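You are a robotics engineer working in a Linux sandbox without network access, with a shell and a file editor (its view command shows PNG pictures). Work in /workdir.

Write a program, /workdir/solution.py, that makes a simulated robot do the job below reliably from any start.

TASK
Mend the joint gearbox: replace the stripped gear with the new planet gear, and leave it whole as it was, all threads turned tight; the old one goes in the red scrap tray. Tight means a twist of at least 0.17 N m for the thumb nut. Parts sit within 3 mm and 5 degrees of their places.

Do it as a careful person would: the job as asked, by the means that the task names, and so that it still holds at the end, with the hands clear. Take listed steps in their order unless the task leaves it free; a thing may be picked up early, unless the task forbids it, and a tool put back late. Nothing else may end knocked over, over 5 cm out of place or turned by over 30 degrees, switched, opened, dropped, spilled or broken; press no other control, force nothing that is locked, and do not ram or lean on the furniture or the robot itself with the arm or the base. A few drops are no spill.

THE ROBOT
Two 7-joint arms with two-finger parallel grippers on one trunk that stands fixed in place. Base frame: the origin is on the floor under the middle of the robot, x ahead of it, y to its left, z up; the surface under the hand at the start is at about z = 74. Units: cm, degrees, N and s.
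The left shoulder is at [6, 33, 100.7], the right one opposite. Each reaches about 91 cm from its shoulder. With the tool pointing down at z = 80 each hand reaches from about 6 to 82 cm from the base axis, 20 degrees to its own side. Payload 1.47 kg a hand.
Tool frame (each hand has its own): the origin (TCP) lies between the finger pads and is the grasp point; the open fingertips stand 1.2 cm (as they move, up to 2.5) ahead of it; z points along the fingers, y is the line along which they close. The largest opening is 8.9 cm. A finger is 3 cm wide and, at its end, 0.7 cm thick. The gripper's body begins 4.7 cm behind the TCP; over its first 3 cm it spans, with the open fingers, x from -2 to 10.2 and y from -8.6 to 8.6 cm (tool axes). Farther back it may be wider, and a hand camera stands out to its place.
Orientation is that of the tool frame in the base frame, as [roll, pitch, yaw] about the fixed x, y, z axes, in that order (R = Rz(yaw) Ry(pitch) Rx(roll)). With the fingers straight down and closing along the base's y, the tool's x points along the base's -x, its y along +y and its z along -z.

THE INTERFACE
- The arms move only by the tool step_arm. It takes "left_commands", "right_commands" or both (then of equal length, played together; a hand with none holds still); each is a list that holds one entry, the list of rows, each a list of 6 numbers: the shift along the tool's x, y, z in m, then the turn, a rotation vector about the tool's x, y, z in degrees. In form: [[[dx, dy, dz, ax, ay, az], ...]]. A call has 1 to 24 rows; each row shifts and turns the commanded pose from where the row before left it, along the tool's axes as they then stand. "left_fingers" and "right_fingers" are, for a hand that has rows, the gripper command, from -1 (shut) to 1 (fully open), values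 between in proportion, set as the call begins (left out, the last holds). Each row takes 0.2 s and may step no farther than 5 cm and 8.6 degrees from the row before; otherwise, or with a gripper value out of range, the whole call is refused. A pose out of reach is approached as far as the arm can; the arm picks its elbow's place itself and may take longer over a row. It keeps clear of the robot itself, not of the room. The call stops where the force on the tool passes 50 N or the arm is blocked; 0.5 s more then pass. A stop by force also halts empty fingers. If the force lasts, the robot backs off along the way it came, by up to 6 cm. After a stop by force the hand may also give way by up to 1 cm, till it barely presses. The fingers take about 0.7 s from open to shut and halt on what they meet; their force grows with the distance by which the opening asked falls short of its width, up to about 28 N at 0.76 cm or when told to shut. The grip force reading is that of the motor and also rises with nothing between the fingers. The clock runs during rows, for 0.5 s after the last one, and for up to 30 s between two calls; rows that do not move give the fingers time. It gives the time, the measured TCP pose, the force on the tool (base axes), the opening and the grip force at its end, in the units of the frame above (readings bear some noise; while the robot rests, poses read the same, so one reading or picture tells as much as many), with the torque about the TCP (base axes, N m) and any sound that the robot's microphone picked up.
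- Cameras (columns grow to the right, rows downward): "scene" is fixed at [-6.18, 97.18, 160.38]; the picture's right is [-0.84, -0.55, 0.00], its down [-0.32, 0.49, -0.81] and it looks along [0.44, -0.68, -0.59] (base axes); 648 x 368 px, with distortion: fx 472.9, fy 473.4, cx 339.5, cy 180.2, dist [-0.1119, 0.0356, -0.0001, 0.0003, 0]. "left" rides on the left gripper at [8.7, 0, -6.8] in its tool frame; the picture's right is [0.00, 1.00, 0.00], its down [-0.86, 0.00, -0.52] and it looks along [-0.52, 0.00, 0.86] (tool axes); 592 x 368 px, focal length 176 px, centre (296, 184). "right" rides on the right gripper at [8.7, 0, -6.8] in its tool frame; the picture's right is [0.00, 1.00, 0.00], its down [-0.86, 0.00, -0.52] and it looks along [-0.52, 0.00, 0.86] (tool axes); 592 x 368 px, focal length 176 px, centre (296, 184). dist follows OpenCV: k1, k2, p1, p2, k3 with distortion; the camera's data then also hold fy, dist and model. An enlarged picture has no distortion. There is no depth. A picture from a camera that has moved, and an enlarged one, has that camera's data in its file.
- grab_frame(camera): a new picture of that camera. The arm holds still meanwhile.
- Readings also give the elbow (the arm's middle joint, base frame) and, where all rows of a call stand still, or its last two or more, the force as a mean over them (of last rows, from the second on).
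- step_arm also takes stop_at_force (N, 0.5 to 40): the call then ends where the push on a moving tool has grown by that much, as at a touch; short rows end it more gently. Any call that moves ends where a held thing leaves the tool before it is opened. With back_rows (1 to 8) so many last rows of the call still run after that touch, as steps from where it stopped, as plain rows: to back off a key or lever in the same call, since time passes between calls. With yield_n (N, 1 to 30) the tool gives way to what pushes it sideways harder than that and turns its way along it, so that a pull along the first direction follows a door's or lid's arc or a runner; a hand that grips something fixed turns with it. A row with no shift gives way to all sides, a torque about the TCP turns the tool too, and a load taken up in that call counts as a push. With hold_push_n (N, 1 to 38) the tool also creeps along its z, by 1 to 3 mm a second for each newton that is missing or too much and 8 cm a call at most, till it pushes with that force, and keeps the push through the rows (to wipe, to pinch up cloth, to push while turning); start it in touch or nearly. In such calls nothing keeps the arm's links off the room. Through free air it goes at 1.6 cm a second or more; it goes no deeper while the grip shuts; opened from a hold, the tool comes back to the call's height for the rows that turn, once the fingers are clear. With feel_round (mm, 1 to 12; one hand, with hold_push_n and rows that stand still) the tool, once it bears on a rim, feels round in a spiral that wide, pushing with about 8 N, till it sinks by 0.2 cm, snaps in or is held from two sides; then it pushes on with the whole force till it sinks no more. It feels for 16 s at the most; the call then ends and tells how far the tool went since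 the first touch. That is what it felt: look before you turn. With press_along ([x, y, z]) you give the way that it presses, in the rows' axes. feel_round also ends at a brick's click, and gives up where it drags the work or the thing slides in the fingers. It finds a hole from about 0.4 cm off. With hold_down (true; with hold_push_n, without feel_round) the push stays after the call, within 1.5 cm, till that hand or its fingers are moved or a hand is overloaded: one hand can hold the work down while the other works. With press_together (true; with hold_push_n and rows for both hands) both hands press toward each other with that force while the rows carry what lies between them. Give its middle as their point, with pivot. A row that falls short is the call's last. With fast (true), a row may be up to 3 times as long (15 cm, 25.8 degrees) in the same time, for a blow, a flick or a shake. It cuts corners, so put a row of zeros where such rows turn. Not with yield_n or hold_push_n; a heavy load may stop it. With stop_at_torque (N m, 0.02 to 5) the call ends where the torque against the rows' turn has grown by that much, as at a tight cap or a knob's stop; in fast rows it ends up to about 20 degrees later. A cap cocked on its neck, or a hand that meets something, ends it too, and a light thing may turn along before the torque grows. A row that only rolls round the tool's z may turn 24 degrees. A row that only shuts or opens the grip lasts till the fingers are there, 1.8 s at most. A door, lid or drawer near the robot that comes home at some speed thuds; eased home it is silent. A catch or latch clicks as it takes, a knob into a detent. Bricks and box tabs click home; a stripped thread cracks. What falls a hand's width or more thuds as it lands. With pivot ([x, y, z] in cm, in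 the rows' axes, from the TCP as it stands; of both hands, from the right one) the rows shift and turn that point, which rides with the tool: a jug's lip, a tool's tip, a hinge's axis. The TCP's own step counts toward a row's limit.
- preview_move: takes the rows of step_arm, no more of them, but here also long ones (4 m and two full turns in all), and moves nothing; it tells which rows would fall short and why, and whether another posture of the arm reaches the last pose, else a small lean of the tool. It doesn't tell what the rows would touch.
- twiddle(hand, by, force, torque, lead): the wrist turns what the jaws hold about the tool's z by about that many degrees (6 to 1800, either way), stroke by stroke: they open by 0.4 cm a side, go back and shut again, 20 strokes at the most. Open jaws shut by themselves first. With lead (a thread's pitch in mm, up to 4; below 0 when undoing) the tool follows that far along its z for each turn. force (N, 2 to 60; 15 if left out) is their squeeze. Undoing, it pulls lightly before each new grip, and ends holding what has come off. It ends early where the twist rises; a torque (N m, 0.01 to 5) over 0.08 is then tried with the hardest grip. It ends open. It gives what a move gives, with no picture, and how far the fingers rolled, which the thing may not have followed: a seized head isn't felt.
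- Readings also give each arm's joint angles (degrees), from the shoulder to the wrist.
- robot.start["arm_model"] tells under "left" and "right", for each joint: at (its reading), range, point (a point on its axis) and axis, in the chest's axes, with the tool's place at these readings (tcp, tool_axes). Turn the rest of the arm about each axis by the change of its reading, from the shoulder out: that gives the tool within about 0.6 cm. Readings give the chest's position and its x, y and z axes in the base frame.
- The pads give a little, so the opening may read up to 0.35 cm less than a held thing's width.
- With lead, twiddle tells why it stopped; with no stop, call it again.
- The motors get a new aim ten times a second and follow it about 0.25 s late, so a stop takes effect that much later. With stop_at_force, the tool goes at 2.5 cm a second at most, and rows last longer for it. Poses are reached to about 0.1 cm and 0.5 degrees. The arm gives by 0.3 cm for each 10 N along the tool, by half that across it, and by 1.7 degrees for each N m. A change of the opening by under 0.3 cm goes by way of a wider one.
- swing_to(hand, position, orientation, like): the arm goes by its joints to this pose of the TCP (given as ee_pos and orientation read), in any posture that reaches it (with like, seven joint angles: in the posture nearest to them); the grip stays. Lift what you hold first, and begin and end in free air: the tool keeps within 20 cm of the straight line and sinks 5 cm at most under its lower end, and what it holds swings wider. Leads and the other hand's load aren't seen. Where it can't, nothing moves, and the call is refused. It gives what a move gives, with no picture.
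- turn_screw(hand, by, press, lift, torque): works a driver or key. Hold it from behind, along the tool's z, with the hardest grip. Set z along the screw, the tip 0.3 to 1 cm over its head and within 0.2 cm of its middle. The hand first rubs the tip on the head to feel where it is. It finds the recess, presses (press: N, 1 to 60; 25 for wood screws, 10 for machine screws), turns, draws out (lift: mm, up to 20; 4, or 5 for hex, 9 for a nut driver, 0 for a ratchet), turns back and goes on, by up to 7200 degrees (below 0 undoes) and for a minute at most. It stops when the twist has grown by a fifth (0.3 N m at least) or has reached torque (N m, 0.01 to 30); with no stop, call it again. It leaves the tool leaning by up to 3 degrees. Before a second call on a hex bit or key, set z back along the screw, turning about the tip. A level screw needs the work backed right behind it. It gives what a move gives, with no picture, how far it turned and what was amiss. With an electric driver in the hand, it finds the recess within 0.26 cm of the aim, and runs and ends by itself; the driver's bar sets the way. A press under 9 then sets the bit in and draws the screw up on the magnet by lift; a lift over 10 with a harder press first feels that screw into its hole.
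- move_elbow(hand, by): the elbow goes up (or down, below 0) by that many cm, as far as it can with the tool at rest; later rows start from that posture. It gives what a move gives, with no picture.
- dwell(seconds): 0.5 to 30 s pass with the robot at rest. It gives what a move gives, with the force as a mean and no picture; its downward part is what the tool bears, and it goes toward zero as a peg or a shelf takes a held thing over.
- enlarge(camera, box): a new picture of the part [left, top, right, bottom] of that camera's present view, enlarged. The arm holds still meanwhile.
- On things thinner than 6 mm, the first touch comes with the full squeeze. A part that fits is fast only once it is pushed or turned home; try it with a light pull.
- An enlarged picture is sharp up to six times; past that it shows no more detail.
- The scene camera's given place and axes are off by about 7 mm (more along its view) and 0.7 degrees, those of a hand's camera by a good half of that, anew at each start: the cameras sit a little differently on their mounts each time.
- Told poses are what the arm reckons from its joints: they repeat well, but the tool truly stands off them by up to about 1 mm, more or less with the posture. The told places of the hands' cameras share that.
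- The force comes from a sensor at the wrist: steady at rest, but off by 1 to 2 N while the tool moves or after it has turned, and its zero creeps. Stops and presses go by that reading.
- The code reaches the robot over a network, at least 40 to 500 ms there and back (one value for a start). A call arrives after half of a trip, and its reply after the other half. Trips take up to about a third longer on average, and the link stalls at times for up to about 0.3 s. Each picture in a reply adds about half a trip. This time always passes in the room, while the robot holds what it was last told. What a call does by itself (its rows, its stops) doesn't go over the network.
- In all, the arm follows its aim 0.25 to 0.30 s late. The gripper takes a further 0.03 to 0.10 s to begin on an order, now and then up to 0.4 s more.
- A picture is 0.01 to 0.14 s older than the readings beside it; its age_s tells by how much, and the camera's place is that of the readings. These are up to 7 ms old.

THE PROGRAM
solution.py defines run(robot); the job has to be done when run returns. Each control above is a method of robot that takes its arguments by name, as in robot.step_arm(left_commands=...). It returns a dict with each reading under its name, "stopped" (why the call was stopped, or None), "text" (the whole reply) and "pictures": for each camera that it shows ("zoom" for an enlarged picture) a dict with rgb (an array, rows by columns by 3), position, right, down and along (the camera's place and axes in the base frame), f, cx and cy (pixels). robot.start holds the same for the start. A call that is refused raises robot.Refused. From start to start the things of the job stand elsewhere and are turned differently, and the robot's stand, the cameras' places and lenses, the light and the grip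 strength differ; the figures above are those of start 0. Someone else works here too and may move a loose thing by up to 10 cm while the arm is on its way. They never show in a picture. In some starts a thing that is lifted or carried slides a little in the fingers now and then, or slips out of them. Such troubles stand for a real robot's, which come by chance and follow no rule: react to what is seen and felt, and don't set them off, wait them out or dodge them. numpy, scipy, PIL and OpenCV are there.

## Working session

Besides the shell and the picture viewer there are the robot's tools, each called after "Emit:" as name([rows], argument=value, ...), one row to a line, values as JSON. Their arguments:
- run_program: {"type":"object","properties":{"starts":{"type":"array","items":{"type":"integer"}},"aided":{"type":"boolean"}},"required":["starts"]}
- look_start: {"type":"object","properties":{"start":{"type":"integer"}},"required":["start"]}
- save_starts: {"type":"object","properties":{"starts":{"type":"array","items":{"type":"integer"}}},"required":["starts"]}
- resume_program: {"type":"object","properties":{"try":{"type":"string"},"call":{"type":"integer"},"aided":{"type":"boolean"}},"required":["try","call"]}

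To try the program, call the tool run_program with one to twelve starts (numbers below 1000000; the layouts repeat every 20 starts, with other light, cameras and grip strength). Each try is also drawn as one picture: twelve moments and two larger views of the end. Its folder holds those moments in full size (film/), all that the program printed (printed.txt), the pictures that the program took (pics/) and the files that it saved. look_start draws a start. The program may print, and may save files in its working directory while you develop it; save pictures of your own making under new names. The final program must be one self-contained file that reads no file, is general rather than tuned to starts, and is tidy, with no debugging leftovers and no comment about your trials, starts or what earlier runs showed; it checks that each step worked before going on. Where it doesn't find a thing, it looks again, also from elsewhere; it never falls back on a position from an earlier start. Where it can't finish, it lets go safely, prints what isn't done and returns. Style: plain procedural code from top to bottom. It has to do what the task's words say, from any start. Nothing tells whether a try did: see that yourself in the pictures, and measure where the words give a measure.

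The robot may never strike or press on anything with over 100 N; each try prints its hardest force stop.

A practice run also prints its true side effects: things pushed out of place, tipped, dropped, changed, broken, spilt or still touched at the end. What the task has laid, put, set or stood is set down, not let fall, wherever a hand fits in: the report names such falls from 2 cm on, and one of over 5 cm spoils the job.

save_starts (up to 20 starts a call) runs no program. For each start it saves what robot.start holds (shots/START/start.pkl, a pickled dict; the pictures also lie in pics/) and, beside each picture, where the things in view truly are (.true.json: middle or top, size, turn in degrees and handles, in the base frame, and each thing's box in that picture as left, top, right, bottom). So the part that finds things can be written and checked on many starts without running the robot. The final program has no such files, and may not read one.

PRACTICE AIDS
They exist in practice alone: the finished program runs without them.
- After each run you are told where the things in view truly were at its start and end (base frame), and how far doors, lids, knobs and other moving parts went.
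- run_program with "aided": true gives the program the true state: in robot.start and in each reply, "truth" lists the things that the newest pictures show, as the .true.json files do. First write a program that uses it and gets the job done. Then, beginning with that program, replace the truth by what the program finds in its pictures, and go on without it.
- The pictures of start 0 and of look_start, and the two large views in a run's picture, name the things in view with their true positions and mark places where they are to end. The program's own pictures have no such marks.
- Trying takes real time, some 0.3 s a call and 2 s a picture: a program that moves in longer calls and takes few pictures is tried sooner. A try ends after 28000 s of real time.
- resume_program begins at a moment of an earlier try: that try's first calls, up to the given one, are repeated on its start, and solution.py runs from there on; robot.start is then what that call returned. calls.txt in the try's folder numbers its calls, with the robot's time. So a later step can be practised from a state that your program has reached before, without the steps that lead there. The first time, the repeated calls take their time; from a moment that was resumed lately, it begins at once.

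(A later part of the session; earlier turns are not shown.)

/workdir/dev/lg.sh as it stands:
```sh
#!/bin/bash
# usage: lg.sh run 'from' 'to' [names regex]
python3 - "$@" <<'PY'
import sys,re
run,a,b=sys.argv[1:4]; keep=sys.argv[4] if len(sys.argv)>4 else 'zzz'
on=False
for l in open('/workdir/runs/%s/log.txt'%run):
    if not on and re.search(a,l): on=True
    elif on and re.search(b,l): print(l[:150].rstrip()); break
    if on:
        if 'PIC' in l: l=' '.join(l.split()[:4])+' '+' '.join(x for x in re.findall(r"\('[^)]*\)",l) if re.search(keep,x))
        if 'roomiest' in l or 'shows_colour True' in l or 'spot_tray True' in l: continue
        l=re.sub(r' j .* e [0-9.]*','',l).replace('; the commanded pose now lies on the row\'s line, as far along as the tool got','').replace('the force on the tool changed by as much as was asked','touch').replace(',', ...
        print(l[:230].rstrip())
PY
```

Emit:
run_program(starts=[41,43,44,45,55,47,48,49,50,53,57,58], aided=true)

```text
start 41: the program ran to its end; ended at 1286 s after 647 calls; force stops 0; side effects: none; picture: runs/011_start41/film.png
truly, at the start (base frame, cm): joint motor middle [36.5, -3.5, 78.2], turned -81.0 degrees; ring gear middle [36.5, -3.5, 78.9], turned 9.0 degrees; sun gear middle [36.5, -3.5, 79.6], turned -81.0 degrees; planet gear middle [40.5, -2.9, 79.6], turned 9.0 degrees; planet gear middle [50.7, -22.7, 75.3], turned -2.0 degrees; planet gear middle [35.0, -7.3, 79.6], turned -111.0 degrees; keeper plate middle [37.5, -3.3, 81.9], turned -81.0 degrees; thumb nut middle [40.5, -2.9, 82.4], turned -81.0 degrees; thumb nut middle [34.0, -0.3, 82.4], turned -81.0 degrees; thumb nut middle [35.0, -7.2, 82.4], turned -81.0 degrees; stripped gear middle [34.0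, -0.4, 79.6], turned 129.0 degrees; red scrap tray top [46.5, 15.5, 74.4], turned -90.0 degrees; scrap tray middle [46.5, 15.5, 75.5], turned -90.0 degrees; red plug middle [33.2, -36.9, 74.7], turned 0.0 degrees; orange plug middle [39.4, -36.9, 74.7], turned 0.0 degrees; black plug middle [27.0, -36.9, 74.6], turned 0.0 degrees
truly, at the end (base frame, cm): joint motor middle [36.5, -3.5, 78.2], turned -81.0 degrees; ring gear middle [36.5, -3.5, 78.9], turned 9.0 degrees; sun gear middle [36.5, -3.5, 79.6], turned -81.0 degrees; planet gear middle [40.5, -2.9, 79.6], turned 9.0 degrees; planet gear middle [50.7, -22.7, 75.3], turned -2.0 degrees; planet gear middle [35.0, -7.3, 79.6], turned -111.0 degrees; keeper plate middle [37.5, -3.3, 81.9], turned -81.0 degrees; thumb nut middle [40.6, 24.3, 75.2], turned -47.0 degrees; thumb nut middle [34.0, -0.3, 82.4], turned -81.0 degrees; thumb nut middle [35.0, -7.2, 82.4], turned -81.0 degrees; stripped gear middle [34.0, -0.4, 79.6], turned 129.0 degrees; red scrap tray top [46.8, 15.5, 74.4], turned -91.0 degrees; red plug middle [33.2, -36.9, 74.7], turned 0.0 degrees; black plug middle [27.0, -36.9, 74.6], turned 0.0 degrees; orange plug middle [39.4, -36.9, 74.7], turned 0.0 degrees
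335.0 Trying to recover: the first thumb nut slipped out of the fingers.
628.5 recovered first thumb nut
763.9 Trying to recover: the first thumb nut is not to be found.
860.8 Trying to recover: the first thumb nut is not to be found.
962.9 Trying to recover: the first thumb nut is not to be found.
1068.0 Trying to recover: the first thumb nut is not to be found.
1171.2 Trying to recover: the first thumb nut is not to be found.
1272.0 Trying to recover: the first thumb nut is not to be found.
1286.0 Not done: recover; drop; recover; drop; recover; drop; recover

start 43: the program ran to its end; ended at 2855 s after 1381 calls; force stops 0; side effects: none; picture: runs/011_start43/film.png
truly, at the start (base frame, cm): joint motor middle [50.2, -4.7, 78.2], turned -62.0 degrees; ring gear middle [50.2, -4.7, 78.9], turned 28.0 degrees; sun gear middle [50.2, -4.7, 79.6], turned -62.0 degrees; planet gear middle [53.8, -2.7, 79.6], turned 28.0 degrees; planet gear middle [48.7, -26.8, 75.3], turned 119.0 degrees; planet gear middle [50.1, -8.7, 79.6], turned -92.0 degrees; keeper plate middle [51.1, -4.2, 81.9], turned -62.0 degrees; thumb nut middle [53.8, -2.7, 82.4], turned -62.0 degrees; thumb nut middle [46.8, -2.5, 82.4], turned -62.0 degrees; thumb nut middle [50.1, -8.7, 82.4], turned -62.0 degrees; stripped gear middle [46.8, -2.6, 79.6], turned 148.0 degrees; red scrap tray top [51.5, 15.5, 74.4], turned -90.0 degrees; scrap tray middle [51.5, 15.5, 75.5], turned -90.0 degrees; orange plug middle [44.4, -36.9, 74.7], turned 0.0 degrees; red plug middle [38.2, -36.9, 74.7], turned 0.0 degrees; black plug middle [32.0, -36.9, 74.6], turned 0.0 degrees
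truly, at the end (base frame, cm): joint motor middle [50.2, -4.6, 78.2], turned -62.0 degrees; ring gear middle [50.3, -4.6, 78.9], turned 28.0 degrees; sun gear middle [50.2, -4.6, 79.6], turned -62.0 degrees; planet gear middle [53.8, -2.7, 79.6], turned 28.0 degrees; planet gear middle [48.7, -26.8, 75.3], turned 119.0 degrees; planet gear middle [50.1, -8.7, 79.6], turned -91.0 degrees; keeper plate middle [39.2, -26.4, 74.9], turned -92.0 degrees; thumb nut middle [51.6, 0.2, 79.7], turned 93.0 degrees; thumb nut middle [38.1, 6.1, 74.9], turned 180.0 degrees; thumb nut middle [39.1, -16.5, 74.9], turned 150.0 degrees; stripped gear middle [46.8, -2.6, 79.6], turned 148.0 degrees; red scrap tray top [52.8, 15.6, 74.4], turned -84.0 degrees; black plug middle [32.0, -36.9, 74.6], turned 0.0 degrees; red plug middle [38.2, -36.9, 74.7], turned 0.0 degrees; orange plug middle [44.4, -36.9, 74.7], turned 0.0 degrees
537.0 Trying to recover: the first thumb nut does not stay upright.
871.4 Trying to recover: the first thumb nut does not stay upright.
1213.5 Trying to recover: the first thumb nut does not stay upright.
1398.2 recovered first thumb nut
1470.7 Trying to recover: the fingers did not close on the first thumb nut.
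1820.0 Trying to recover: the first thumb nut does not stay upright.
1898.3 recovered first thumb nut
2069.1 recovered first thumb nut
2230.8 recovered first thumb nut
2291.7 Trying to recover: the first thumb nut lies under the keeper plate.
2591.6 Trying to take off the first thumb nut: the fingers met something on their way to the first thumb nut.
2639.2 Trying to take off the first thumb nut: the fingers met something on their way to the first thumb nut.
2687.8 Trying to take off the first thumb nut: the fingers met something on their way to the first thumb nut.
2741.3 Trying to take off the first thumb nut: the fingers met something on their way to the first thumb nut.
2794.7 Trying to take off the first thumb nut: the fingers met something on their way to the first thumb nut.
2846.3 Trying to take off the first thumb nut: the fingers met something on their way to the first thumb nut.
2854.9 Not done: take off the first thumb nut; recover

start 44: the program ran to its end; ended at 1462 s after 753 calls; force stops 0; side effects: none; picture: runs/011_start44/film.png
truly, at the start (base frame, cm): joint motor middle [41.2, -14.7, 78.2], turned -106.0 degrees; ring gear middle [41.2, -14.7, 78.9], turned -16.0 degrees; sun gear middle [41.2, -14.7, 79.6], turned -106.0 degrees; planet gear middle [45.1, -15.8, 79.6], turned -16.0 degrees; planet gear middle [56.3, -7.3, 75.3], turned -73.0 degrees; planet gear middle [38.2, -17.5, 79.6], turned -136.0 degrees; keeper plate middle [42.2, -15.0, 81.9], turned -106.0 degrees; thumb nut middle [45.1, -15.8, 82.4], turned -106.0 degrees; thumb nut middle [40.2, -10.8, 82.4], turned -106.0 degrees; thumb nut middle [38.3, -17.5, 82.4], turned -106.0 degrees; stripped gear middle [40.2, -10.9, 79.6], turned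 104.0 degrees; red scrap tray top [56.5, 10.5, 74.4], turned -90.0 degrees; scrap tray middle [56.5, 10.5, 75.5], turned -90.0 degrees; red plug middle [43.2, -41.9, 74.7], turned 0.0 degrees; black plug middle [37.0, -41.9, 74.6], turned 0.0 degrees; orange plug middle [49.4, -41.9, 74.7], turned 0.0 degrees
truly, at the end (base frame, cm): joint motor middle [41.2, -14.7, 78.2], turned -106.0 degrees; ring gear middle [41.1, -14.7, 78.9], turned -16.0 degrees; sun gear middle [41.2, -14.7, 79.6], turned -106.0 degrees; planet gear middle [45.1, -15.8, 79.6], turned -16.0 degrees; planet gear middle [56.3, -7.3, 75.3], turned -73.0 degrees; planet gear middle [38.2, -17.5, 79.6], turned -136.0 degrees; keeper plate middle [62.0, -18.7, 74.9], turned -106.0 degrees; thumb nut middle [38.4, 8.4, 74.9], turned 32.0 degrees; thumb nut middle [40.5, 1.5, 74.9], turned 134.0 degrees; thumb nut middle [48.0, 0.0, 74.9], turned 134.0 degrees; stripped gear middle [40.2, -10.8, 79.6], turned 104.0 degrees; red scrap tray top [56.5, 10.5, 74.4], turned -90.0 degrees; black plug middle [37.0, -41.9, 74.6], turned 0.0 degrees; red plug middle [43.2, -41.9, 74.7], turned 0.0 degrees; orange plug middle [49.4, -41.9, 74.7], turned 0.0 degrees
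249.3 Trying to recover: the fingers did not close on the first thumb nut.
397.4 Trying to recover: the first thumb nut slipped out of the fingers.
418.2 recovered first thumb nut
544.1 recovered first thumb nut
605.8 recovered first thumb nut
658.7 recovered first thumb nut
719.0 Trying to recover: the first thumb nut lies under the keeper plate.
1446.7 recovered first thumb nut
1461.9 The gearbox is mended.

start 45: the program ran to its end; ended at 2571 s after 1260 calls; force stops 0; side effects: none; picture: runs/011_start45/film.png
truly, at the start (base frame, cm): joint motor middle [50.7, -9.2, 78.2], turned -80.0 degrees; ring gear middle [50.7, -9.2, 78.9], turned 10.0 degrees; sun gear middle [50.7, -9.2, 79.6], turned -80.0 degrees; planet gear middle [54.7, -8.5, 79.6], turned 10.0 degrees; planet gear middle [40.5, -28.1, 75.3], turned 144.0 degrees; planet gear middle [49.3, -13.0, 79.6], turned -110.0 degrees; keeper plate middle [51.8, -9.0, 81.9], turned -80.0 degrees; thumb nut middle [54.7, -8.5, 82.4], turned -80.0 degrees; thumb nut middle [48.1, -6.1, 82.4], turned -80.0 degrees; thumb nut middle [49.3, -13.0, 82.4], turned -80.0 degrees; stripped gear middle [48.2, -6.1, 79.6], turned 130.0 degrees; red scrap tray top [56.5, 10.5, 74.4], turned -90.0 degrees; black plug middle [37.0, -41.9, 74.6], turned 0.0 degrees; red plug middle [43.2, -41.9, 74.7], turned 0.0 degrees; orange plug middle [49.4, -41.9, 74.7], turned 0.0 degrees; scrap tray middle [56.5, 10.5, 75.5], turned -90.0 degrees
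truly, at the end (base frame, cm): joint motor middle [50.7, -9.2, 78.2], turned -80.0 degrees; ring gear middle [50.6, -9.2, 78.9], turned 10.0 degrees; sun gear middle [50.8, -9.2, 79.6], turned -78.0 degrees; planet gear middle [54.7, -8.5, 79.6], turned 10.0 degrees; planet gear middle [40.5, -28.1, 75.3], turned 144.0 degrees; planet gear middle [49.4, -13.0, 79.6], turned -114.0 degrees; keeper plate middle [53.6, -29.7, 74.9], turned -110.0 degrees; thumb nut middle [46.2, -11.1, 79.2], turned 67.0 degrees; thumb nut middle [42.5, 4.6, 74.9], turned 160.0 degrees; thumb nut middle [39.0, -20.0, 74.9], turned 132.0 degrees; stripped gear middle [48.2, -6.2, 79.6], turned 130.0 degrees; red scrap tray top [56.5, 10.5, 74.4], turned -90.0 degrees; black plug middle [37.0, -41.9, 74.6], turned 0.0 degrees; red plug middle [43.2, -41.9, 74.7], turned 0.0 degrees; orange plug middle [49.4, -41.9, 74.7], turned 0.0 degrees
551.5 Trying to recover: the first thumb nut does not stay upright.
633.0 recovered first thumb nut
1019.5 Trying to recover: the first thumb nut does not stay upright.
1351.6 Trying to recover: the first thumb nut does not stay upright.
1370.3 recovered first thumb nut
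1719.9 Trying to recover: the first thumb nut does not stay upright.
1739.9 recovered first thumb nut
1965.4 recovered first thumb nut
2026.8 Trying to recover: the first thumb nut lies under the keeper plate.
2332.8 Trying to take off the first thumb nut: the fingers did not close on the first thumb nut.
2379.1 Trying to take off the first thumb nut: the fingers did not close on the first thumb nut.
2423.8 Trying to take off the first thumb nut: the fingers did not close on the first thumb nut.
2467.3 Trying to take off the first thumb nut: the fingers did not close on the first thumb nut.
2511.5 Trying to take off the first thumb nut: the fingers met something on their way to the first thumb nut.
2560.2 Trying to take off the first thumb nut: the fingers did not close on the first thumb nut.
2571.1 Not done: take off the first thumb nut; recover

start 55: the program ran to its end; ended at 1805 s after 887 calls; force stops 0; side effects: none; picture: runs/011_start55/film.png
truly, at the start (base frame, cm): joint motor middle [55.7, 6.1, 78.2], turned -97.0 degrees; ring gear middle [55.7, 6.1, 78.9], turned -7.0 degrees; sun gear middle [55.7, 6.1, 79.6], turned -97.0 degrees; planet gear middle [59.7, 5.6, 79.6], turned -7.0 degrees; planet gear middle [51.6, -8.2, 75.3], turned 8.0 degrees; planet gear middle [53.3, 2.8, 79.6], turned -127.0 degrees; keeper plate middle [56.7, 5.9, 81.9], turned -97.0 degrees; thumb nut middle [59.7, 5.6, 82.4], turned -97.0 degrees; thumb nut middle [54.1, 9.8, 82.4], turned -97.0 degrees; thumb nut middle [53.3, 2.8, 82.4], turned -97.0 degrees; stripped gear middle [54.1, 9.7, 79.6], turned 113.0 degrees; red scrap tray top [51.5, 25.5, 74.4], turned -90.0 degrees; orange plug middle [44.4, -26.9, 74.7], turned 0.0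 degrees; red plug middle [38.2, -26.9, 74.7], turned 0.0 degrees; black plug middle [32.0, -26.9, 74.6], turned 0.0 degrees; gearbox leaflet middle [77.4, -1.2, 87.3], turned -91.0 degrees
truly, at the end (base frame, cm): joint motor middle [55.7, 6.1, 78.2], turned -97.0 degrees; ring gear middle [55.8, 6.0, 78.9], turned -7.0 degrees; sun gear middle [55.7, 6.1, 79.6], turned -97.0 degrees; planet gear middle [59.7, 5.6, 79.6], turned -8.0 degrees; planet gear middle [51.6, -8.2, 75.3], turned 8.0 degrees; planet gear middle [53.2, 2.8, 79.6], turned -126.0 degrees; keeper plate middle [41.2, -10.2, 74.9], turned -130.0 degrees; thumb nut middle [33.9, 12.0, 74.9], turned 97.0 degrees; thumb nut middle [42.0, 14.6, 74.9], turned 114.0 degrees; thumb nut middle [40.6, 1.0, 74.9], turned 116.0 degrees; stripped gear middle [54.1, 9.7, 79.6], turned 113.0 degrees; red scrap tray top [51.5, 25.5, 74.4], turned -90.0 degrees; black plug middle [32.0, -26.9, 74.6], turned 0.0 degrees; red plug middle [38.2, -26.9, 74.7], turned 0.0 degrees; orange plug middle [44.4, -26.9, 74.7], turned 0.0 degrees
276.2 recovered first thumb nut
386.6 recovered first thumb nut
594.5 recovered first thumb nut
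647.1 recovered first thumb nut
746.9 Trying to recover: the first thumb nut lies under the keeper plate.
1060.8 Trying to take off the first thumb nut: the fingers met something on their way to the first thumb nut.
1104.7 Trying to take off the first thumb nut: the fingers met something on their way to the first thumb nut.
1238.1 Trying to recover: the first thumb nut slipped out of the fingers.
1589.9 Trying to recover: the first thumb nut does not stay upright.
1789.3 recovered first thumb nut
1804.5 The gearbox is mended.

start 47: the program ran to its end; ended at 177 s after 72 calls; force stops 0; side effects: none; picture: runs/011_start47/film.png
truly, at the start (base frame, cm): joint motor middle [36.7, -10.0, 78.2], turned -132.0 degrees; ring gear middle [36.7, -10.0, 78.9], turned -42.0 degrees; sun gear middle [36.7, -10.0, 79.6], turned -132.0 degrees; planet gear middle [39.7, -12.7, 79.6], turned -42.0 degrees; planet gear middle [60.1, -15.6, 75.3], turned -107.0 degrees; planet gear middle [32.8, -11.3, 79.6], turned -162.0 degrees; keeper plate middle [37.5, -10.7, 81.9], turned -132.0 degrees; thumb nut middle [39.7, -12.7, 82.4], turned -132.0 degrees; thumb nut middle [37.6, -6.1, 82.4], turned -132.0 degrees; thumb nut middle [32.9, -11.3, 82.4], turned -132.0 degrees; stripped gear middle [37.6, -6.1, 79.6], turned 78.0 degrees; red scrap tray top [46.5, 10.5, 74.4], turned -90.0 degrees; scrap tray middle [46.5, 10.5, 75.5], turned -90.0 degrees; orange plug middle [39.4, -41.9, 74.7], turned 0.0 degrees; red plug middle [33.2, -41.9, 74.7], turned 0.0 degrees; black plug middle [27.0, -41.9, 74.6], turned 0.0 degrees
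truly, at the end (base frame, cm): joint motor middle [36.7, -10.0, 78.2], turned -132.0 degrees; ring gear middle [36.7, -10.0, 78.9], turned -42.0 degrees; sun gear middle [36.7, -10.0, 79.6], turned -132.0 degrees; planet gear middle [39.7, -12.7, 79.6], turned -42.0 degrees; planet gear middle [60.3, -15.5, 75.3], turned -106.0 degrees; planet gear middle [32.8, -11.3, 79.6], turned -162.0 degrees; keeper plate middle [37.5, -10.7, 81.9], turned -132.0 degrees; thumb nut middle [39.7, -12.7, 82.4], turned -132.0 degrees; thumb nut middle [37.6, -6.1, 82.4], turned -132.0 degrees; thumb nut middle [32.9, -11.3, 82.4], turned -132.0 degrees; stripped gear middle [37.6, -6.1, 79.6], turned 78.0 degrees; red scrap tray top [46.5, 10.5, 74.4], turned -90.0 degrees; red plug middle [33.2, -41.9, 74.7], turned 0.0 degrees; black plug middle [27.0, -41.9, 74.6], turned 0.0 degrees; orange plug middle [39.4, -41.9, 74.7], turned 0.0 degrees
66.3 Trying to drop: the fingers met something on their way to the new gear.
84.7 Trying to drop: the fingers met something on their way to the new gear.
102.8 Trying to drop: the fingers met something on their way to the new gear.
121.9 Trying to drop: the fingers met something on their way to the new gear.
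144.2 Trying to drop: the fingers met something on their way to the new gear.
163.7 Trying to drop: the fingers met something on their way to the new gear.
176.9 Not done: drop; recover; drop; recover; drop; recover; drop; recover; drop; recover

start 48: the program ran to its end; ended at 155 s after 71 calls; force stops 0; side effects: none; picture: runs/011_start48/film.png
truly, at the start (base frame, cm): joint motor middle [51.6, -14.5, 78.2], turned -98.0 degrees; ring gear middle [51.6, -14.5, 78.9], turned -8.0 degrees; sun gear middle [51.6, -14.5, 79.6], turned -98.0 degrees; planet gear middle [55.6, -15.1, 79.6], turned -8.0 degrees; planet gear middle [32.8, -19.3, 75.3], turned 140.0 degrees; planet gear middle [49.1, -17.8, 79.6], turned -128.0 degrees; keeper plate middle [52.6, -14.7, 81.9], turned -98.0 degrees; thumb nut middle [55.6, -15.1, 82.4], turned -98.0 degrees; thumb nut middle [50.0, -10.8, 82.4], turned -98.0 degrees; thumb nut middle [49.1, -17.7, 82.4], turned -98.0 degrees; stripped gear middle [50.1, -10.9, 79.6], turned 112.0 degrees; red scrap tray top [31.4, -4.9, 74.4], turned -44.0 degrees; scrap tray middle [31.4, -4.9, 75.5], turned -44.0 degrees; red plug middle [33.2, -41.9, 74.7], turned 0.0 degrees; orange plug middle [39.4, -41.9, 74.7], turned 0.0 degrees; black plug middle [27.0, -41.9, 74.6], turned 0.0 degrees
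truly, at the end (base frame, cm): joint motor middle [51.6, -14.5, 78.2], turned -98.0 degrees; ring gear middle [51.6, -14.5, 78.9], turned -8.0 degrees; sun gear middle [51.6, -14.5, 79.6], turned -98.0 degrees; planet gear middle [55.6, -15.1, 79.6], turned -8.0 degrees; planet gear middle [33.0, -19.3, 75.3], turned 139.0 degrees; planet gear middle [49.1, -17.8, 79.6], turned -128.0 degrees; keeper plate middle [52.6, -14.7, 81.9], turned -98.0 degrees; thumb nut middle [55.6, -15.1, 82.4], turned -98.0 degrees; thumb nut middle [50.0, -10.8, 82.4], turned -98.0 degrees; thumb nut middle [49.1, -17.7, 82.4], turned -98.0 degrees; stripped gear middle [50.1, -10.9, 79.6], turned 112.0 degrees; red scrap tray top [31.4, -4.9, 74.4], turned -44.0 degrees; red plug middle [33.2, -41.9, 74.7], turned 0.0 degrees; black plug middle [27.0, -41.9, 74.6], turned 0.0 degrees; orange plug middle [39.4, -41.9, 74.7], turned 0.0 degrees
60.1 Trying to drop: the fingers met something on their way to the new gear.
76.3 Trying to drop: the fingers met something on their way to the new gear.
95.4 Trying to drop: the fingers met something on their way to the new gear.
111.9 Trying to drop: the fingers met something on their way to the new gear.
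128.1 Trying to drop: the fingers met something on their way to the new gear.
143.7 Trying to drop: the fingers met something on their way to the new gear.
155.2 Not done: drop; recover; drop; recover; drop; recover; drop; recover; drop; recover

start 49: the program ran to its end; ended at 792 s after 402 calls; force stops 0; side effects: none; picture: runs/011_start49/film.png
truly, at the start (base frame, cm): joint motor middle [30.1, -5.6, 78.2], turned -84.0 degrees; ring gear middle [30.1, -5.6, 78.9], turned 6.0 degrees; sun gear middle [30.1, -5.6, 79.6], turned -84.0 degrees; planet gear middle [34.1, -5.2, 79.6], turned 6.0 degrees; planet gear middle [50.8, -8.2, 75.3], turned -137.0 degrees; planet gear middle [28.5, -9.4, 79.6], turned -114.0 degrees; keeper plate middle [31.1, -5.5, 81.9], turned -84.0 degrees; thumb nut middle [34.1, -5.2, 82.4], turned -84.0 degrees; thumb nut middle [27.7, -2.4, 82.4], turned -84.0 degrees; thumb nut middle [28.5, -9.4, 82.4], turned -84.0 degrees; stripped gear middle [27.7, -2.4, 79.6], turned 126.0 degrees; red scrap tray top [46.5, 5.5, 74.4], turned -90.0 degrees; scrap tray middle [46.5, 5.5, 75.5], turned -90.0 degrees; gearbox leaflet middle [72.4, -11.2, 87.3], turned -78.0 degrees; orange plug middle [39.4, -46.9, 74.7], turned 0.0 degrees; red plug middle [33.2, -46.9, 74.7], turned 0.0 degrees
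truly, at the end (base frame, cm): joint motor middle [30.1, -5.6, 78.2], turned -84.0 degrees; ring gear middle [30.1, -5.7, 78.9], turned 6.0 degrees; sun gear middle [30.1, -5.7, 79.6], turned -85.0 degrees; planet gear middle [34.1, -5.2, 79.6], turned 6.0 degrees; planet gear middle [50.8, -8.2, 75.3], turned -137.0 degrees; planet gear middle [28.4, -9.3, 79.6], turned -116.0 degrees; keeper plate middle [40.2, -30.8, 74.9], turned -144.0 degrees; thumb nut middle [32.3, -10.4, 79.8], turned -81.0 degrees; thumb nut middle [31.1, -22.0, 74.9], turned 126.0 degrees; thumb nut middle [45.1, -13.0, 74.9], turned 38.0 degrees; stripped gear middle [46.5, 5.6, 75.7], turned 127.0 degrees; red scrap tray top [46.5, 5.5, 74.4], turned -90.0 degrees; red plug middle [33.2, -46.9, 74.7], turned 0.0 degrees; black plug middle [27.0, -46.9, 74.6], turned 0.0 degrees; orange plug middle [39.4, -46.9, 74.7], turned 0.0 degrees
535.4 Trying to recover: the fingers met something on their way to the first thumb nut.
585.5 Trying to recover: the fingers met something on their way to the first thumb nut.
631.6 Trying to recover: the fingers met something on their way to the first thumb nut.
683.0 Trying to recover: the fingers met something on their way to the first thumb nut.
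730.5 Trying to recover: the fingers met something on their way to the first thumb nut.
783.4 Trying to recover: the fingers met something on their way to the first thumb nut.
792.3 Not done: recover; drop; recover; drop; recover; drop; recover; drop; recover

start 50: the program ran to its end; ended at 929 s after 414 calls; force stops 0; side effects: none; picture: runs/011_start50/film.png
truly, at the start (base frame, cm): joint motor middle [38.2, -15.3, 78.2], turned -64.0 degrees; ring gear middle [38.2, -15.3, 78.9], turned 26.0 degrees; sun gear middle [38.2, -15.3, 79.6], turned -64.0 degrees; planet gear middle [41.8, -13.5, 79.6], turned 26.0 degrees; planet gear middle [56.0, -24.7, 75.3], turned -120.0 degrees; planet gear middle [37.9, -19.4, 79.6], turned -94.0 degrees; keeper plate middle [39.1, -14.9, 81.9], turned -64.0 degrees; thumb nut middle [41.8, -13.5, 82.4], turned -64.0 degrees; thumb nut middle [34.8, -13.1, 82.4], turned -64.0 degrees; thumb nut middle [37.9, -19.4, 82.4], turned -64.0 degrees; stripped gear middle [34.9, -13.1, 79.6], turned 146.0 degrees; red scrap tray top [51.5, 5.5, 74.4], turned -90.0 degrees; scrap tray middle [51.5, 5.5, 75.5], turned -90.0 degrees; orange plug middle [44.4, -46.9, 74.7], turned 0.0 degrees; red plug middle [38.2, -46.9, 74.7], turned 0.0 degrees; black plug middle [32.0, -46.9, 74.6], turned 0.0 degrees
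truly, at the end (base frame, cm): joint motor middle [38.0, -15.5, 78.2], turned -62.0 degrees; ring gear middle [38.1, -15.5, 78.9], turned 25.0 degrees; sun gear middle [38.0, -15.5, 79.6], turned -50.0 degrees; planet gear middle [41.6, -13.6, 79.6], turned 16.0 degrees; planet gear middle [56.0, -24.7, 75.3], turned -120.0 degrees; planet gear middle [37.9, -19.7, 79.6], turned -97.0 degrees; keeper plate middle [39.7, -35.5, 74.9], turned -92.0 degrees; thumb nut middle [42.8, -17.3, 79.4], turned 143.0 degrees; thumb nut middle [34.5, 0.5, 74.9], turned 178.0 degrees; thumb nut middle [41.6, 0.5, 74.9], turned 180.0 degrees; stripped gear middle [51.5, 5.5, 75.7], turned 148.0 degrees; red scrap tray top [51.5, 5.5, 74.4], turned -90.0 degrees; black plug middle [32.0, -46.9, 74.6], turned 0.0 degrees; red plug middle [38.2, -46.9, 74.7], turned 0.0 degrees; orange plug middle [44.4, -46.9, 74.7], turned 0.0 degrees
270.8 Trying to take off the second thumb nut: the hand caught on something on its way up.
629.6 Trying to recover: the fingers met something on their way to the first thumb nut.
688.0 Trying to recover: the fingers met something on their way to the first thumb nut.
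744.5 Trying to recover: the fingers met something on their way to the first thumb nut.
802.3 Trying to recover: the fingers met something on their way to the first thumb nut.
857.6 Trying to recover: the fingers met something on their way to the first thumb nut.
916.9 Trying to recover: the fingers met something on their way to the first thumb nut.
928.6 Not done: recover; drop; recover; drop; recover; drop; recover; drop; recover

start 53: the program ran to its end; ended at 831 s after 443 calls; force stops 0; side effects: none; picture: runs/011_start53/film.png
truly, at the start (base frame, cm): joint motor middle [44.8, -11.0, 78.2], turned -63.0 degrees; ring gear middle [44.8, -11.0, 78.9], turned 27.0 degrees; sun gear middle [44.8, -11.0, 79.6], turned -63.0 degrees; planet gear middle [48.4, -9.1, 79.6], turned 27.0 degrees; planet gear middle [61.2, -0.2, 75.3], turned -68.0 degrees; planet gear middle [44.6, -15.0, 79.6], turned -93.0 degrees; keeper plate middle [45.7, -10.5, 81.9], turned -63.0 degrees; thumb nut middle [48.4, -9.1, 82.4], turned -63.0 degrees; thumb nut middle [41.4, -8.8, 82.4], turned -63.0 degrees; thumb nut middle [44.6, -15.0, 82.4], turned -63.0 degrees; stripped gear middle [41.4, -8.8, 79.6], turned 147.0 degrees; red scrap tray top [56.5, 10.5, 74.4], turned -90.0 degrees; scrap tray middle [56.5, 10.5, 75.5], turned -90.0 degrees; black plug middle [37.0, -41.9, 74.6], turned 0.0 degrees; red plug middle [43.2, -41.9, 74.7], turned 0.0 degrees; orange plug middle [49.4, -41.9, 74.7], turned 0.0 degrees
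truly, at the end (base frame, cm): joint motor middle [44.8, -11.0, 78.2], turned -63.0 degrees; ring gear middle [44.9, -10.9, 78.9], turned 28.0 degrees; sun gear middle [44.7, -11.0, 79.6], turned -61.0 degrees; planet gear middle [48.4, -9.1, 79.6], turned 28.0 degrees; planet gear middle [61.2, -0.2, 75.3], turned -68.0 degrees; planet gear middle [44.6, -15.0, 79.6], turned -90.0 degrees; keeper plate middle [51.5, -30.5, 74.9], turned -93.0 degrees; thumb nut middle [49.5, -12.7, 79.8], turned 32.0 degrees; thumb nut middle [40.1, 4.5, 74.9], turned 179.0 degrees; thumb nut middle [39.5, -27.0, 74.9], turned 150.0 degrees; stripped gear middle [56.5, 10.4, 75.7], turned 178.0 degrees; red scrap tray top [56.5, 10.5, 74.4], turned -90.0 degrees; black plug middle [37.0, -41.9, 74.6], turned 0.0 degrees; red plug middle [43.2, -41.9, 74.7], turned 0.0 degrees; orange plug middle [49.4, -41.9, 74.7], turned 0.0 degrees
454.8 Trying to lay the stripped gear in the scrap tray: the fingers met something on their way to the stripped gear.
584.7 Trying to recover: the fingers met something on their way to the first thumb nut.
637.6 Trying to recover: the fingers met something on their way to the first thumb nut.
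684.3 Trying to recover: the fingers met something on their way to the first thumb nut.
728.6 Trying to recover: the arm does not get to its pose.
775.7 Trying to recover: the fingers met something on their way to the first thumb nut.
819.5 Trying to recover: the fingers met something on their way to the first thumb nut.
831.0 Not done: recover; drop; recover; drop; recover; drop; recover; drop; recover

start 57: the program ran to its end; ended at 1468 s after 608 calls; force stops 0; side effects: none; picture: runs/011_start57/film.png
truly, at the start (base frame, cm): joint motor middle [30.8, -6.1, 78.2], turned -94.0 degrees; ring gear middle [30.8, -6.1, 78.9], turned -4.0 degrees; sun gear middle [30.8, -6.1, 79.6], turned -94.0 degrees; planet gear middle [34.9, -6.4, 79.6], turned -4.0 degrees; planet gear middle [54.1, -10.7, 75.3], turned 118.0 degrees; planet gear middle [28.6, -9.5, 79.6], turned -124.0 degrees; keeper plate middle [31.9, -6.2, 81.9], turned -94.0 degrees; thumb nut middle [34.9, -6.4, 82.4], turned -94.0 degrees; thumb nut middle [29.0, -2.5, 82.4], turned -94.0 degrees; thumb nut middle [28.6, -9.5, 82.4], turned -94.0 degrees; stripped gear middle [29.1, -2.6, 79.6], turned 116.0 degrees; red scrap tray top [51.7, 7.3, 74.4], turned -145.0 degrees; orange plug middle [39.4, -31.9, 74.7], turned 0.0 degrees; red plug middle [33.2, -31.9, 74.7], turned 0.0 degrees; scrap tray middle [51.7, 7.3, 75.5], turned -145.0 degrees; black plug middle [27.0, -31.9, 74.6], turned 0.0 degrees
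truly, at the end (base frame, cm): joint motor middle [30.8, -6.1, 78.2], turned -94.0 degrees; ring gear middle [30.8, -6.2, 78.9], turned -2.0 degrees; sun gear middle [30.8, -6.1, 79.6], turned -101.0 degrees; planet gear middle [34.8, -6.4, 79.6], turned 0.0 degrees; planet gear middle [81.0, -41.2, 75.7], turned -54.0 degrees; planet gear middle [28.5, -9.5, 79.6], turned -117.0 degrees; keeper plate middle [49.1, -19.3, 74.9], turned -158.0 degrees; thumb nut middle [38.5, 14.3, 74.9], turned -21.0 degrees; thumb nut middle [30.1, 10.1, 74.9], turned 117.0 degrees; thumb nut middle [31.0, -22.4, 74.9], turned 116.0 degrees; stripped gear middle [51.7, 7.3, 75.7], turned 86.0 degrees; red scrap tray top [51.7, 7.3, 74.4], turned -145.0 degrees; red plug middle [33.2, -31.9, 74.7], turned 0.0 degrees; black plug middle [27.0, -31.9, 74.6], turned 0.0 degrees; orange plug middle [39.4, -31.9, 74.7], turned 0.0 degrees
796.4 recovered first thumb nut
826.3 Trying to drop: the fingers did not close on the new gear.
940.9 recovered new gear
1017.5 Trying to recover: the arm does not get to its pose.
1094.6 recovered keeper plate
1154.3 recovered keeper plate
1225.1 Trying to recover: the fingers met something on their way to the new gear.
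1287.7 Trying to recover: the new gear slipped out of the fingers.
1330.0 Trying to recover: the new gear is not to be found.
1373.5 Trying to recover: the new gear is not to be found.
1414.7 Trying to recover: the new gear is not to be found.
1457.6 Trying to recover: the new gear is not to be found.
1467.9 Not done: recover

start 58: the program ran to its end; ended at 1073 s after 573 calls; force stops 0; side effects: none; picture: runs/011_start58/film.png
truly, at the start (base frame, cm): joint motor middle [53.8, -6.7, 78.2], turned -99.0 degrees; ring gear middle [53.8, -6.7, 78.9], turned -9.0 degrees; sun gear middle [53.8, -6.7, 79.6], turned -99.0 degrees; planet gear middle [57.9, -7.3, 79.6], turned -9.0 degrees; planet gear middle [53.5, -25.7, 75.3], turned -63.0 degrees; planet gear middle [51.3, -9.8, 79.6], turned -129.0 degrees; keeper plate middle [54.9, -6.8, 81.9], turned -99.0 degrees; thumb nut middle [57.8, -7.3, 82.4], turned -99.0 degrees; thumb nut middle [52.4, -2.9, 82.4], turned -99.0 degrees; thumb nut middle [51.3, -9.8, 82.4], turned -99.0 degrees; stripped gear middle [52.4, -3.0, 79.6], turned 111.0 degrees; red scrap tray top [56.5, 10.5, 74.4], turned -90.0 degrees; scrap tray middle [56.5, 10.5, 75.5], turned -90.0 degrees; red plug middle [43.2, -41.9, 74.7], turned 0.0 degrees; black plug middle [37.0, -41.9, 74.6], turned 0.0 degrees; orange plug middle [49.4, -41.9, 74.7], turned 0.0 degrees
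truly, at the end (base frame, cm): joint motor middle [53.8, -6.7, 78.2], turned -99.0 degrees; ring gear middle [53.9, -6.6, 78.9], turned -7.0 degrees; sun gear middle [53.8, -6.7, 79.6], turned -102.0 degrees; planet gear middle [57.9, -7.2, 79.6], turned -1.0 degrees; planet gear middle [57.3, -11.6, 80.7], turned -142.0 degrees; planet gear middle [51.3, -9.8, 79.6], turned -126.0 degrees; keeper plate middle [45.0, -29.3, 74.9], turned -177.0 degrees; thumb nut middle [41.3, 9.4, 74.9], turned -109.0 degrees; thumb nut middle [41.0, 3.0, 74.9], turned 143.0 degrees; thumb nut middle [39.9, -15.9, 74.9], turned 112.0 degrees; stripped gear middle [56.7, 10.4, 75.7], turned 111.0 degrees; red scrap tray top [56.5, 10.5, 74.4], turned -90.0 degrees; black plug middle [37.0, -41.9, 74.6], turned 0.0 degrees; red plug middle [43.2, -41.9, 74.7], turned 0.0 degrees; orange plug middle [49.4, -41.9, 74.7], turned 0.0 degrees
620.7 recovered first thumb nut
709.9 recovered new gear
799.2 recovered keeper plate
848.5 recovered keeper plate
905.8 Trying to recover: the fingers met something on their way to the new gear.
938.5 Trying to recover: the fingers met something on their way to the new gear.
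970.5 Trying to recover: the fingers met something on their way to the new gear.
1002.2 Trying to recover: the fingers met something on their way to the new gear.
1034.2 Trying to recover: the fingers met something on their way to the new gear.
1066.5 Trying to recover: the fingers met something on their way to the new gear.
1073.4 Not done: recover
```

```bash
cd /workdir && dev/lg.sh 011_start50 '> unscrew second' 'PRINT' 'zzz' | tail -32; echo ------; dev/lg.sh 011_start53 '> scrap' 'PRINT' 'strip|joint' | tail -20;  dev/lg.sh 011_start53 'PRINT' 'locate_box' 'strip|joint' | tail -20
```

```text
>> unscrew second thumb nut 0.04 t 192.4 call 81
 M 82 199.0 r step [34.8 -13.06 87.19] [-179.9 0.1 -21.8] F [-1.6 0.3 1.2] Mz -0.02 w 3.44
 M 83 202.7 r step [34.8 -13.05 86.89] [-180.0 0.3 -115.1] F [-0.8 0.0 0.6] Mz -0.01 w 3.44
 M 84 205.3 r step [34.8 -13.11 84.4] [-180.0 0.3 -115.0] F [-0.1 -0.2 -0.1] Mz 0.0 w 3.44
 M 85 206.7 r step [34.78 -13.11 84.41] [-180.0 0.2 -115.0] F [-0.9 0.4 0.0] Mz -0.01 w 2.41
 M 86 210.3 r step [34.75 -13.04 84.5] [179.8 0.1 -174.9] F [0.4 2.9 -1.2] Mz -0.01 w 2.41
 M 87 214.8 r step [34.81 -13.11 84.52] [180.0 0.0 -115.4] F [0.1 0.1 -0.5] Mz 0.0 w 3.37
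 M 88 216.2 r step [34.79 -13.07 84.5] [180.0 0.0 -115.1] F [0.2 0.0 -0.1] Mz -0.02 w 2.37
 M 89 219.8 r step [34.73 -13.04 84.63] [179.9 0.1 -174.8] F [0.6 2.6 -1.1] Mz -0.01 w 2.37
 M 90 224.2 r step [34.82 -13.07 84.67] [-179.8 -0.2 -115.4] F [0.1 -0.1 0.2] Mz 0.0 w 3.37
 M 91 225.6 r step [34.78 -13.05 84.68] [-179.8 -0.2 -115.1] F [-1.0 0.4 -0.1] Mz 0.02 w 2.41
 M 92 229.3 r step [34.75 -13.04 84.77] [179.9 0.1 -175.0] F [0.5 2.8 -1.0] Mz 0.0 w 2.41
 M 93 233.7 r step [34.78 -13.12 84.77] [179.9 0.0 -115.6] F [0.0 0.0 -0.1] Mz 0.0 w 3.44
 M 94 235.3 r step [34.77 -13.12 84.78] [179.9 0.0 -115.3] F [-1.1 0.4 -0.2] Mz -0.01 w 2.41
 M 95 239.1 r step [34.72 -13.05 84.9] [179.8 0.1 -174.9] F [0.0 3.1 -0.9] Mz 0.0 w 2.41
 M 96 243.6 r step [34.74 -13.07 84.9] [-179.9 -0.2 -115.6] F [-0.1 0.0 -0.2] Mz 0.01 w 3.37
 M 97 245.0 r step [34.76 -13.1 84.91] [-179.8 -0.2 -115.4] F [0.1 -0.1 -0.2] Mz -0.02 w 2.37
 M 98 248.7 r step [34.72 -13.05 84.98] [179.9 -0.1 -174.8] F [-0.6 2.3 -1.3] Mz 0.0 w 2.37
 M 99 253.1 r step [34.78 -13.14 85.02] [-179.9 -0.3 -115.8] F [0.2 -0.1 -0.1] Mz 0.0 w 3.37
 M 100 254.5 r step [34.77 -13.11 85.04] [-179.8 -0.3 -115.5] F [0.2 -0.2 0.0] Mz 0.03 w 2.41
 M 101 258.1 r step [34.72 -13.08 85.14] [179.8 0.0 -175.0] F [0.2 2.6 -0.7] Mz 0.0 w 2.41
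 M 102 262.6 r step [34.72 -13.12 85.13] [-179.9 0.0 -115.7] F [0.1 0.3 -0.4] Mz 0.01 w 3.37
 M 103 264.1 r step [34.74 -13.12 85.15] [-179.9 0.0 -115.4] F [0.1 -0.2 -0.2] Mz 0.0 w 2.41
 M 104 267.8 r step [34.69 -13.06 85.26] [179.8 -0.1 -174.7] F [-0.9 2.6 -1.2] Mz 0.0 w 2.41
 M 105 269.2 r step [34.69 -13.06 85.26] [179.9 -0.1 -174.6] F [0.0 3.3 -1.2] Mz 0.0 w 2.41
 unscrew None [ 34.69 -13.06 82.36]R(y26.4 t0.0)[0. 0. 1.]
>> set_down t 269.2 call 105
 M 106 270.8 r step [34.49 -13.34 85.24] [-179.9 -0.4 -174.9] F [-4.4 -3.9 2.2] Mz 0.02 w 2.41 stopped in row 3 (right hand): touch
PRINT Trying to take off the second thumb nut: the hand caught on something on its way up.
------
 search (0.61225945[ 44.4 -10.72 78.3 ]R(y0.0 t0.0))
 fit ([ 44.33 -10.9  78.02]R(y0.0 t0.0)0.97)
 calibrate None {right: array([ 0.15 0.59 0.25 0.21 -0.3  0.18]) left: array([ 0.36 0.18 -0.18 -0.27 0.19 0.07])}
 M 211 447.8 l step [44.31 -15.39 92.49] [-180.0 0.0 84.3] F [-0.5 -0.2 -0.2] Mz -0.02 w 8.89
PIC 38 call 212 (joint [44.8 -11.0 78.2] -63.0 0) (strip [41.4 -8.8 79.6] 147.0 0)
 search (0.6792193[ 44.78 -11.1  78.3 ]R(y0.0 t0.0))
 fit ([ 44.74 -11.11 78.3 ]R(y0.0 t0.0)0.92)
 search (0.2530372[ 44.74 -11.11 78.3 ]R(y27.3 t0.0))
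 fit ([ 44.74 -11.1  78.3 ]R(y27.6 t0.0)0.96)
 locate_box view [ 44.74 -11.1  78.3 ] 27.59
>> over_seat stripped gear t 447.8 call 212
 M 213 449.9 l step [41.32 -8.92 87.59] [-179.9 -0.1 69.4] F [-0.6 -0.2 -0.3] Mz -0.02 w 8.89
PIC 39 call 214 (joint [44.8 -11.0 78.2] -63.0 0) (strip [41.4 -8.8 79.6] 147.0 0)
 search (0.3189281[41.32 -8.93 78.2 ]R(y27.6 t0.0))
 fit ([41.34 -8.97 78.2 ]R(y27.6 t0.0)0.75)
 over_seat -0.05 [41.32 -8.93 78.25]R(y27.6 t0.0)[0. 0. 1.]
>> pick stripped gear t 449.9 call 214
 M 215 451.3 l step [41.36 -8.93 87.15] [180.0 0.0 69.4] F [-0.2 -0.3 0.3] Mz -0.02 w 3.35
 M 216 454.8 l step [41.4 -8.96 82.55] [180.0 -0.1 69.4] F [0.0 0.0 -0.1] Mz 0.0 w 3.35 stopped in row 14 (left hand): touch
PRINT Trying to lay the stripped gear in the scrap tray: the fingers met something on their way to the stripped gear.
PRINT Trying to lay the stripped gear in the scrap tray: the fingers met something on their way to the stripped gear.
> let_go t 454.8 call 216
 M 217 455.9 l step [41.42 -8.95 82.55] [180.0 -0.1 69.4] F [-0.4 0.1 0.1] Mz 0.01 w 4.55
 M 218 458.8 l step [41.4 -8.97 87.18] [180.0 0.0 69.4] F [0.3 -0.1 -0.1] Mz -0.01 w 4.55
 let_go None
> scrap stripped gear t 458.8 call 218
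 M 219 460.4 l step [41.39 -8.97 101.98] [179.9 0.0 69.4] F [0.2 0.0 -0.4] Mz 0.0 w 8.89
 M 220 466.0 l swin [37.96 -6.01 113.01] [179.9 0.0 -179.8] F [0.6 0.1 -0.1] Mz 0.0 w 8.89
PIC 40 call 221 (joint [44.8 -11.0 78.2] -63.0 0) (strip [41.4 -8.8 79.6] 147.0 0)
 survey None [ 44.74 -11.1  78.3 ] 27.59
 M 222 468.5 l step [49.05 -11.09 92.44] [179.8 -0.1 -179.8] F [0.3 -0.1 0.1] Mz 0.01 w 8.89
PIC 41 call 223 (joint [44.8 -11.0 78.2] -63.0 0) (strip [41.4 -8.8 79.6] 147.0 0)
 search (0.7217992[ 44.94 -11.1  78.3 ]R(y0.0 t0.0))
 fit ([ 44.81 -11.11 78.3 ]R(y0.0 t0.0)0.97)
 search (0.24177837[ 44.81 -11.11 78.3 ]R(y27.6 t0.0))
 fit ([ 44.83 -11.09 78.3 ]R(y27.3 t0.0)0.92)
<< locate_box view [ 44.83 -11.09  78.3 ] 27.28
```

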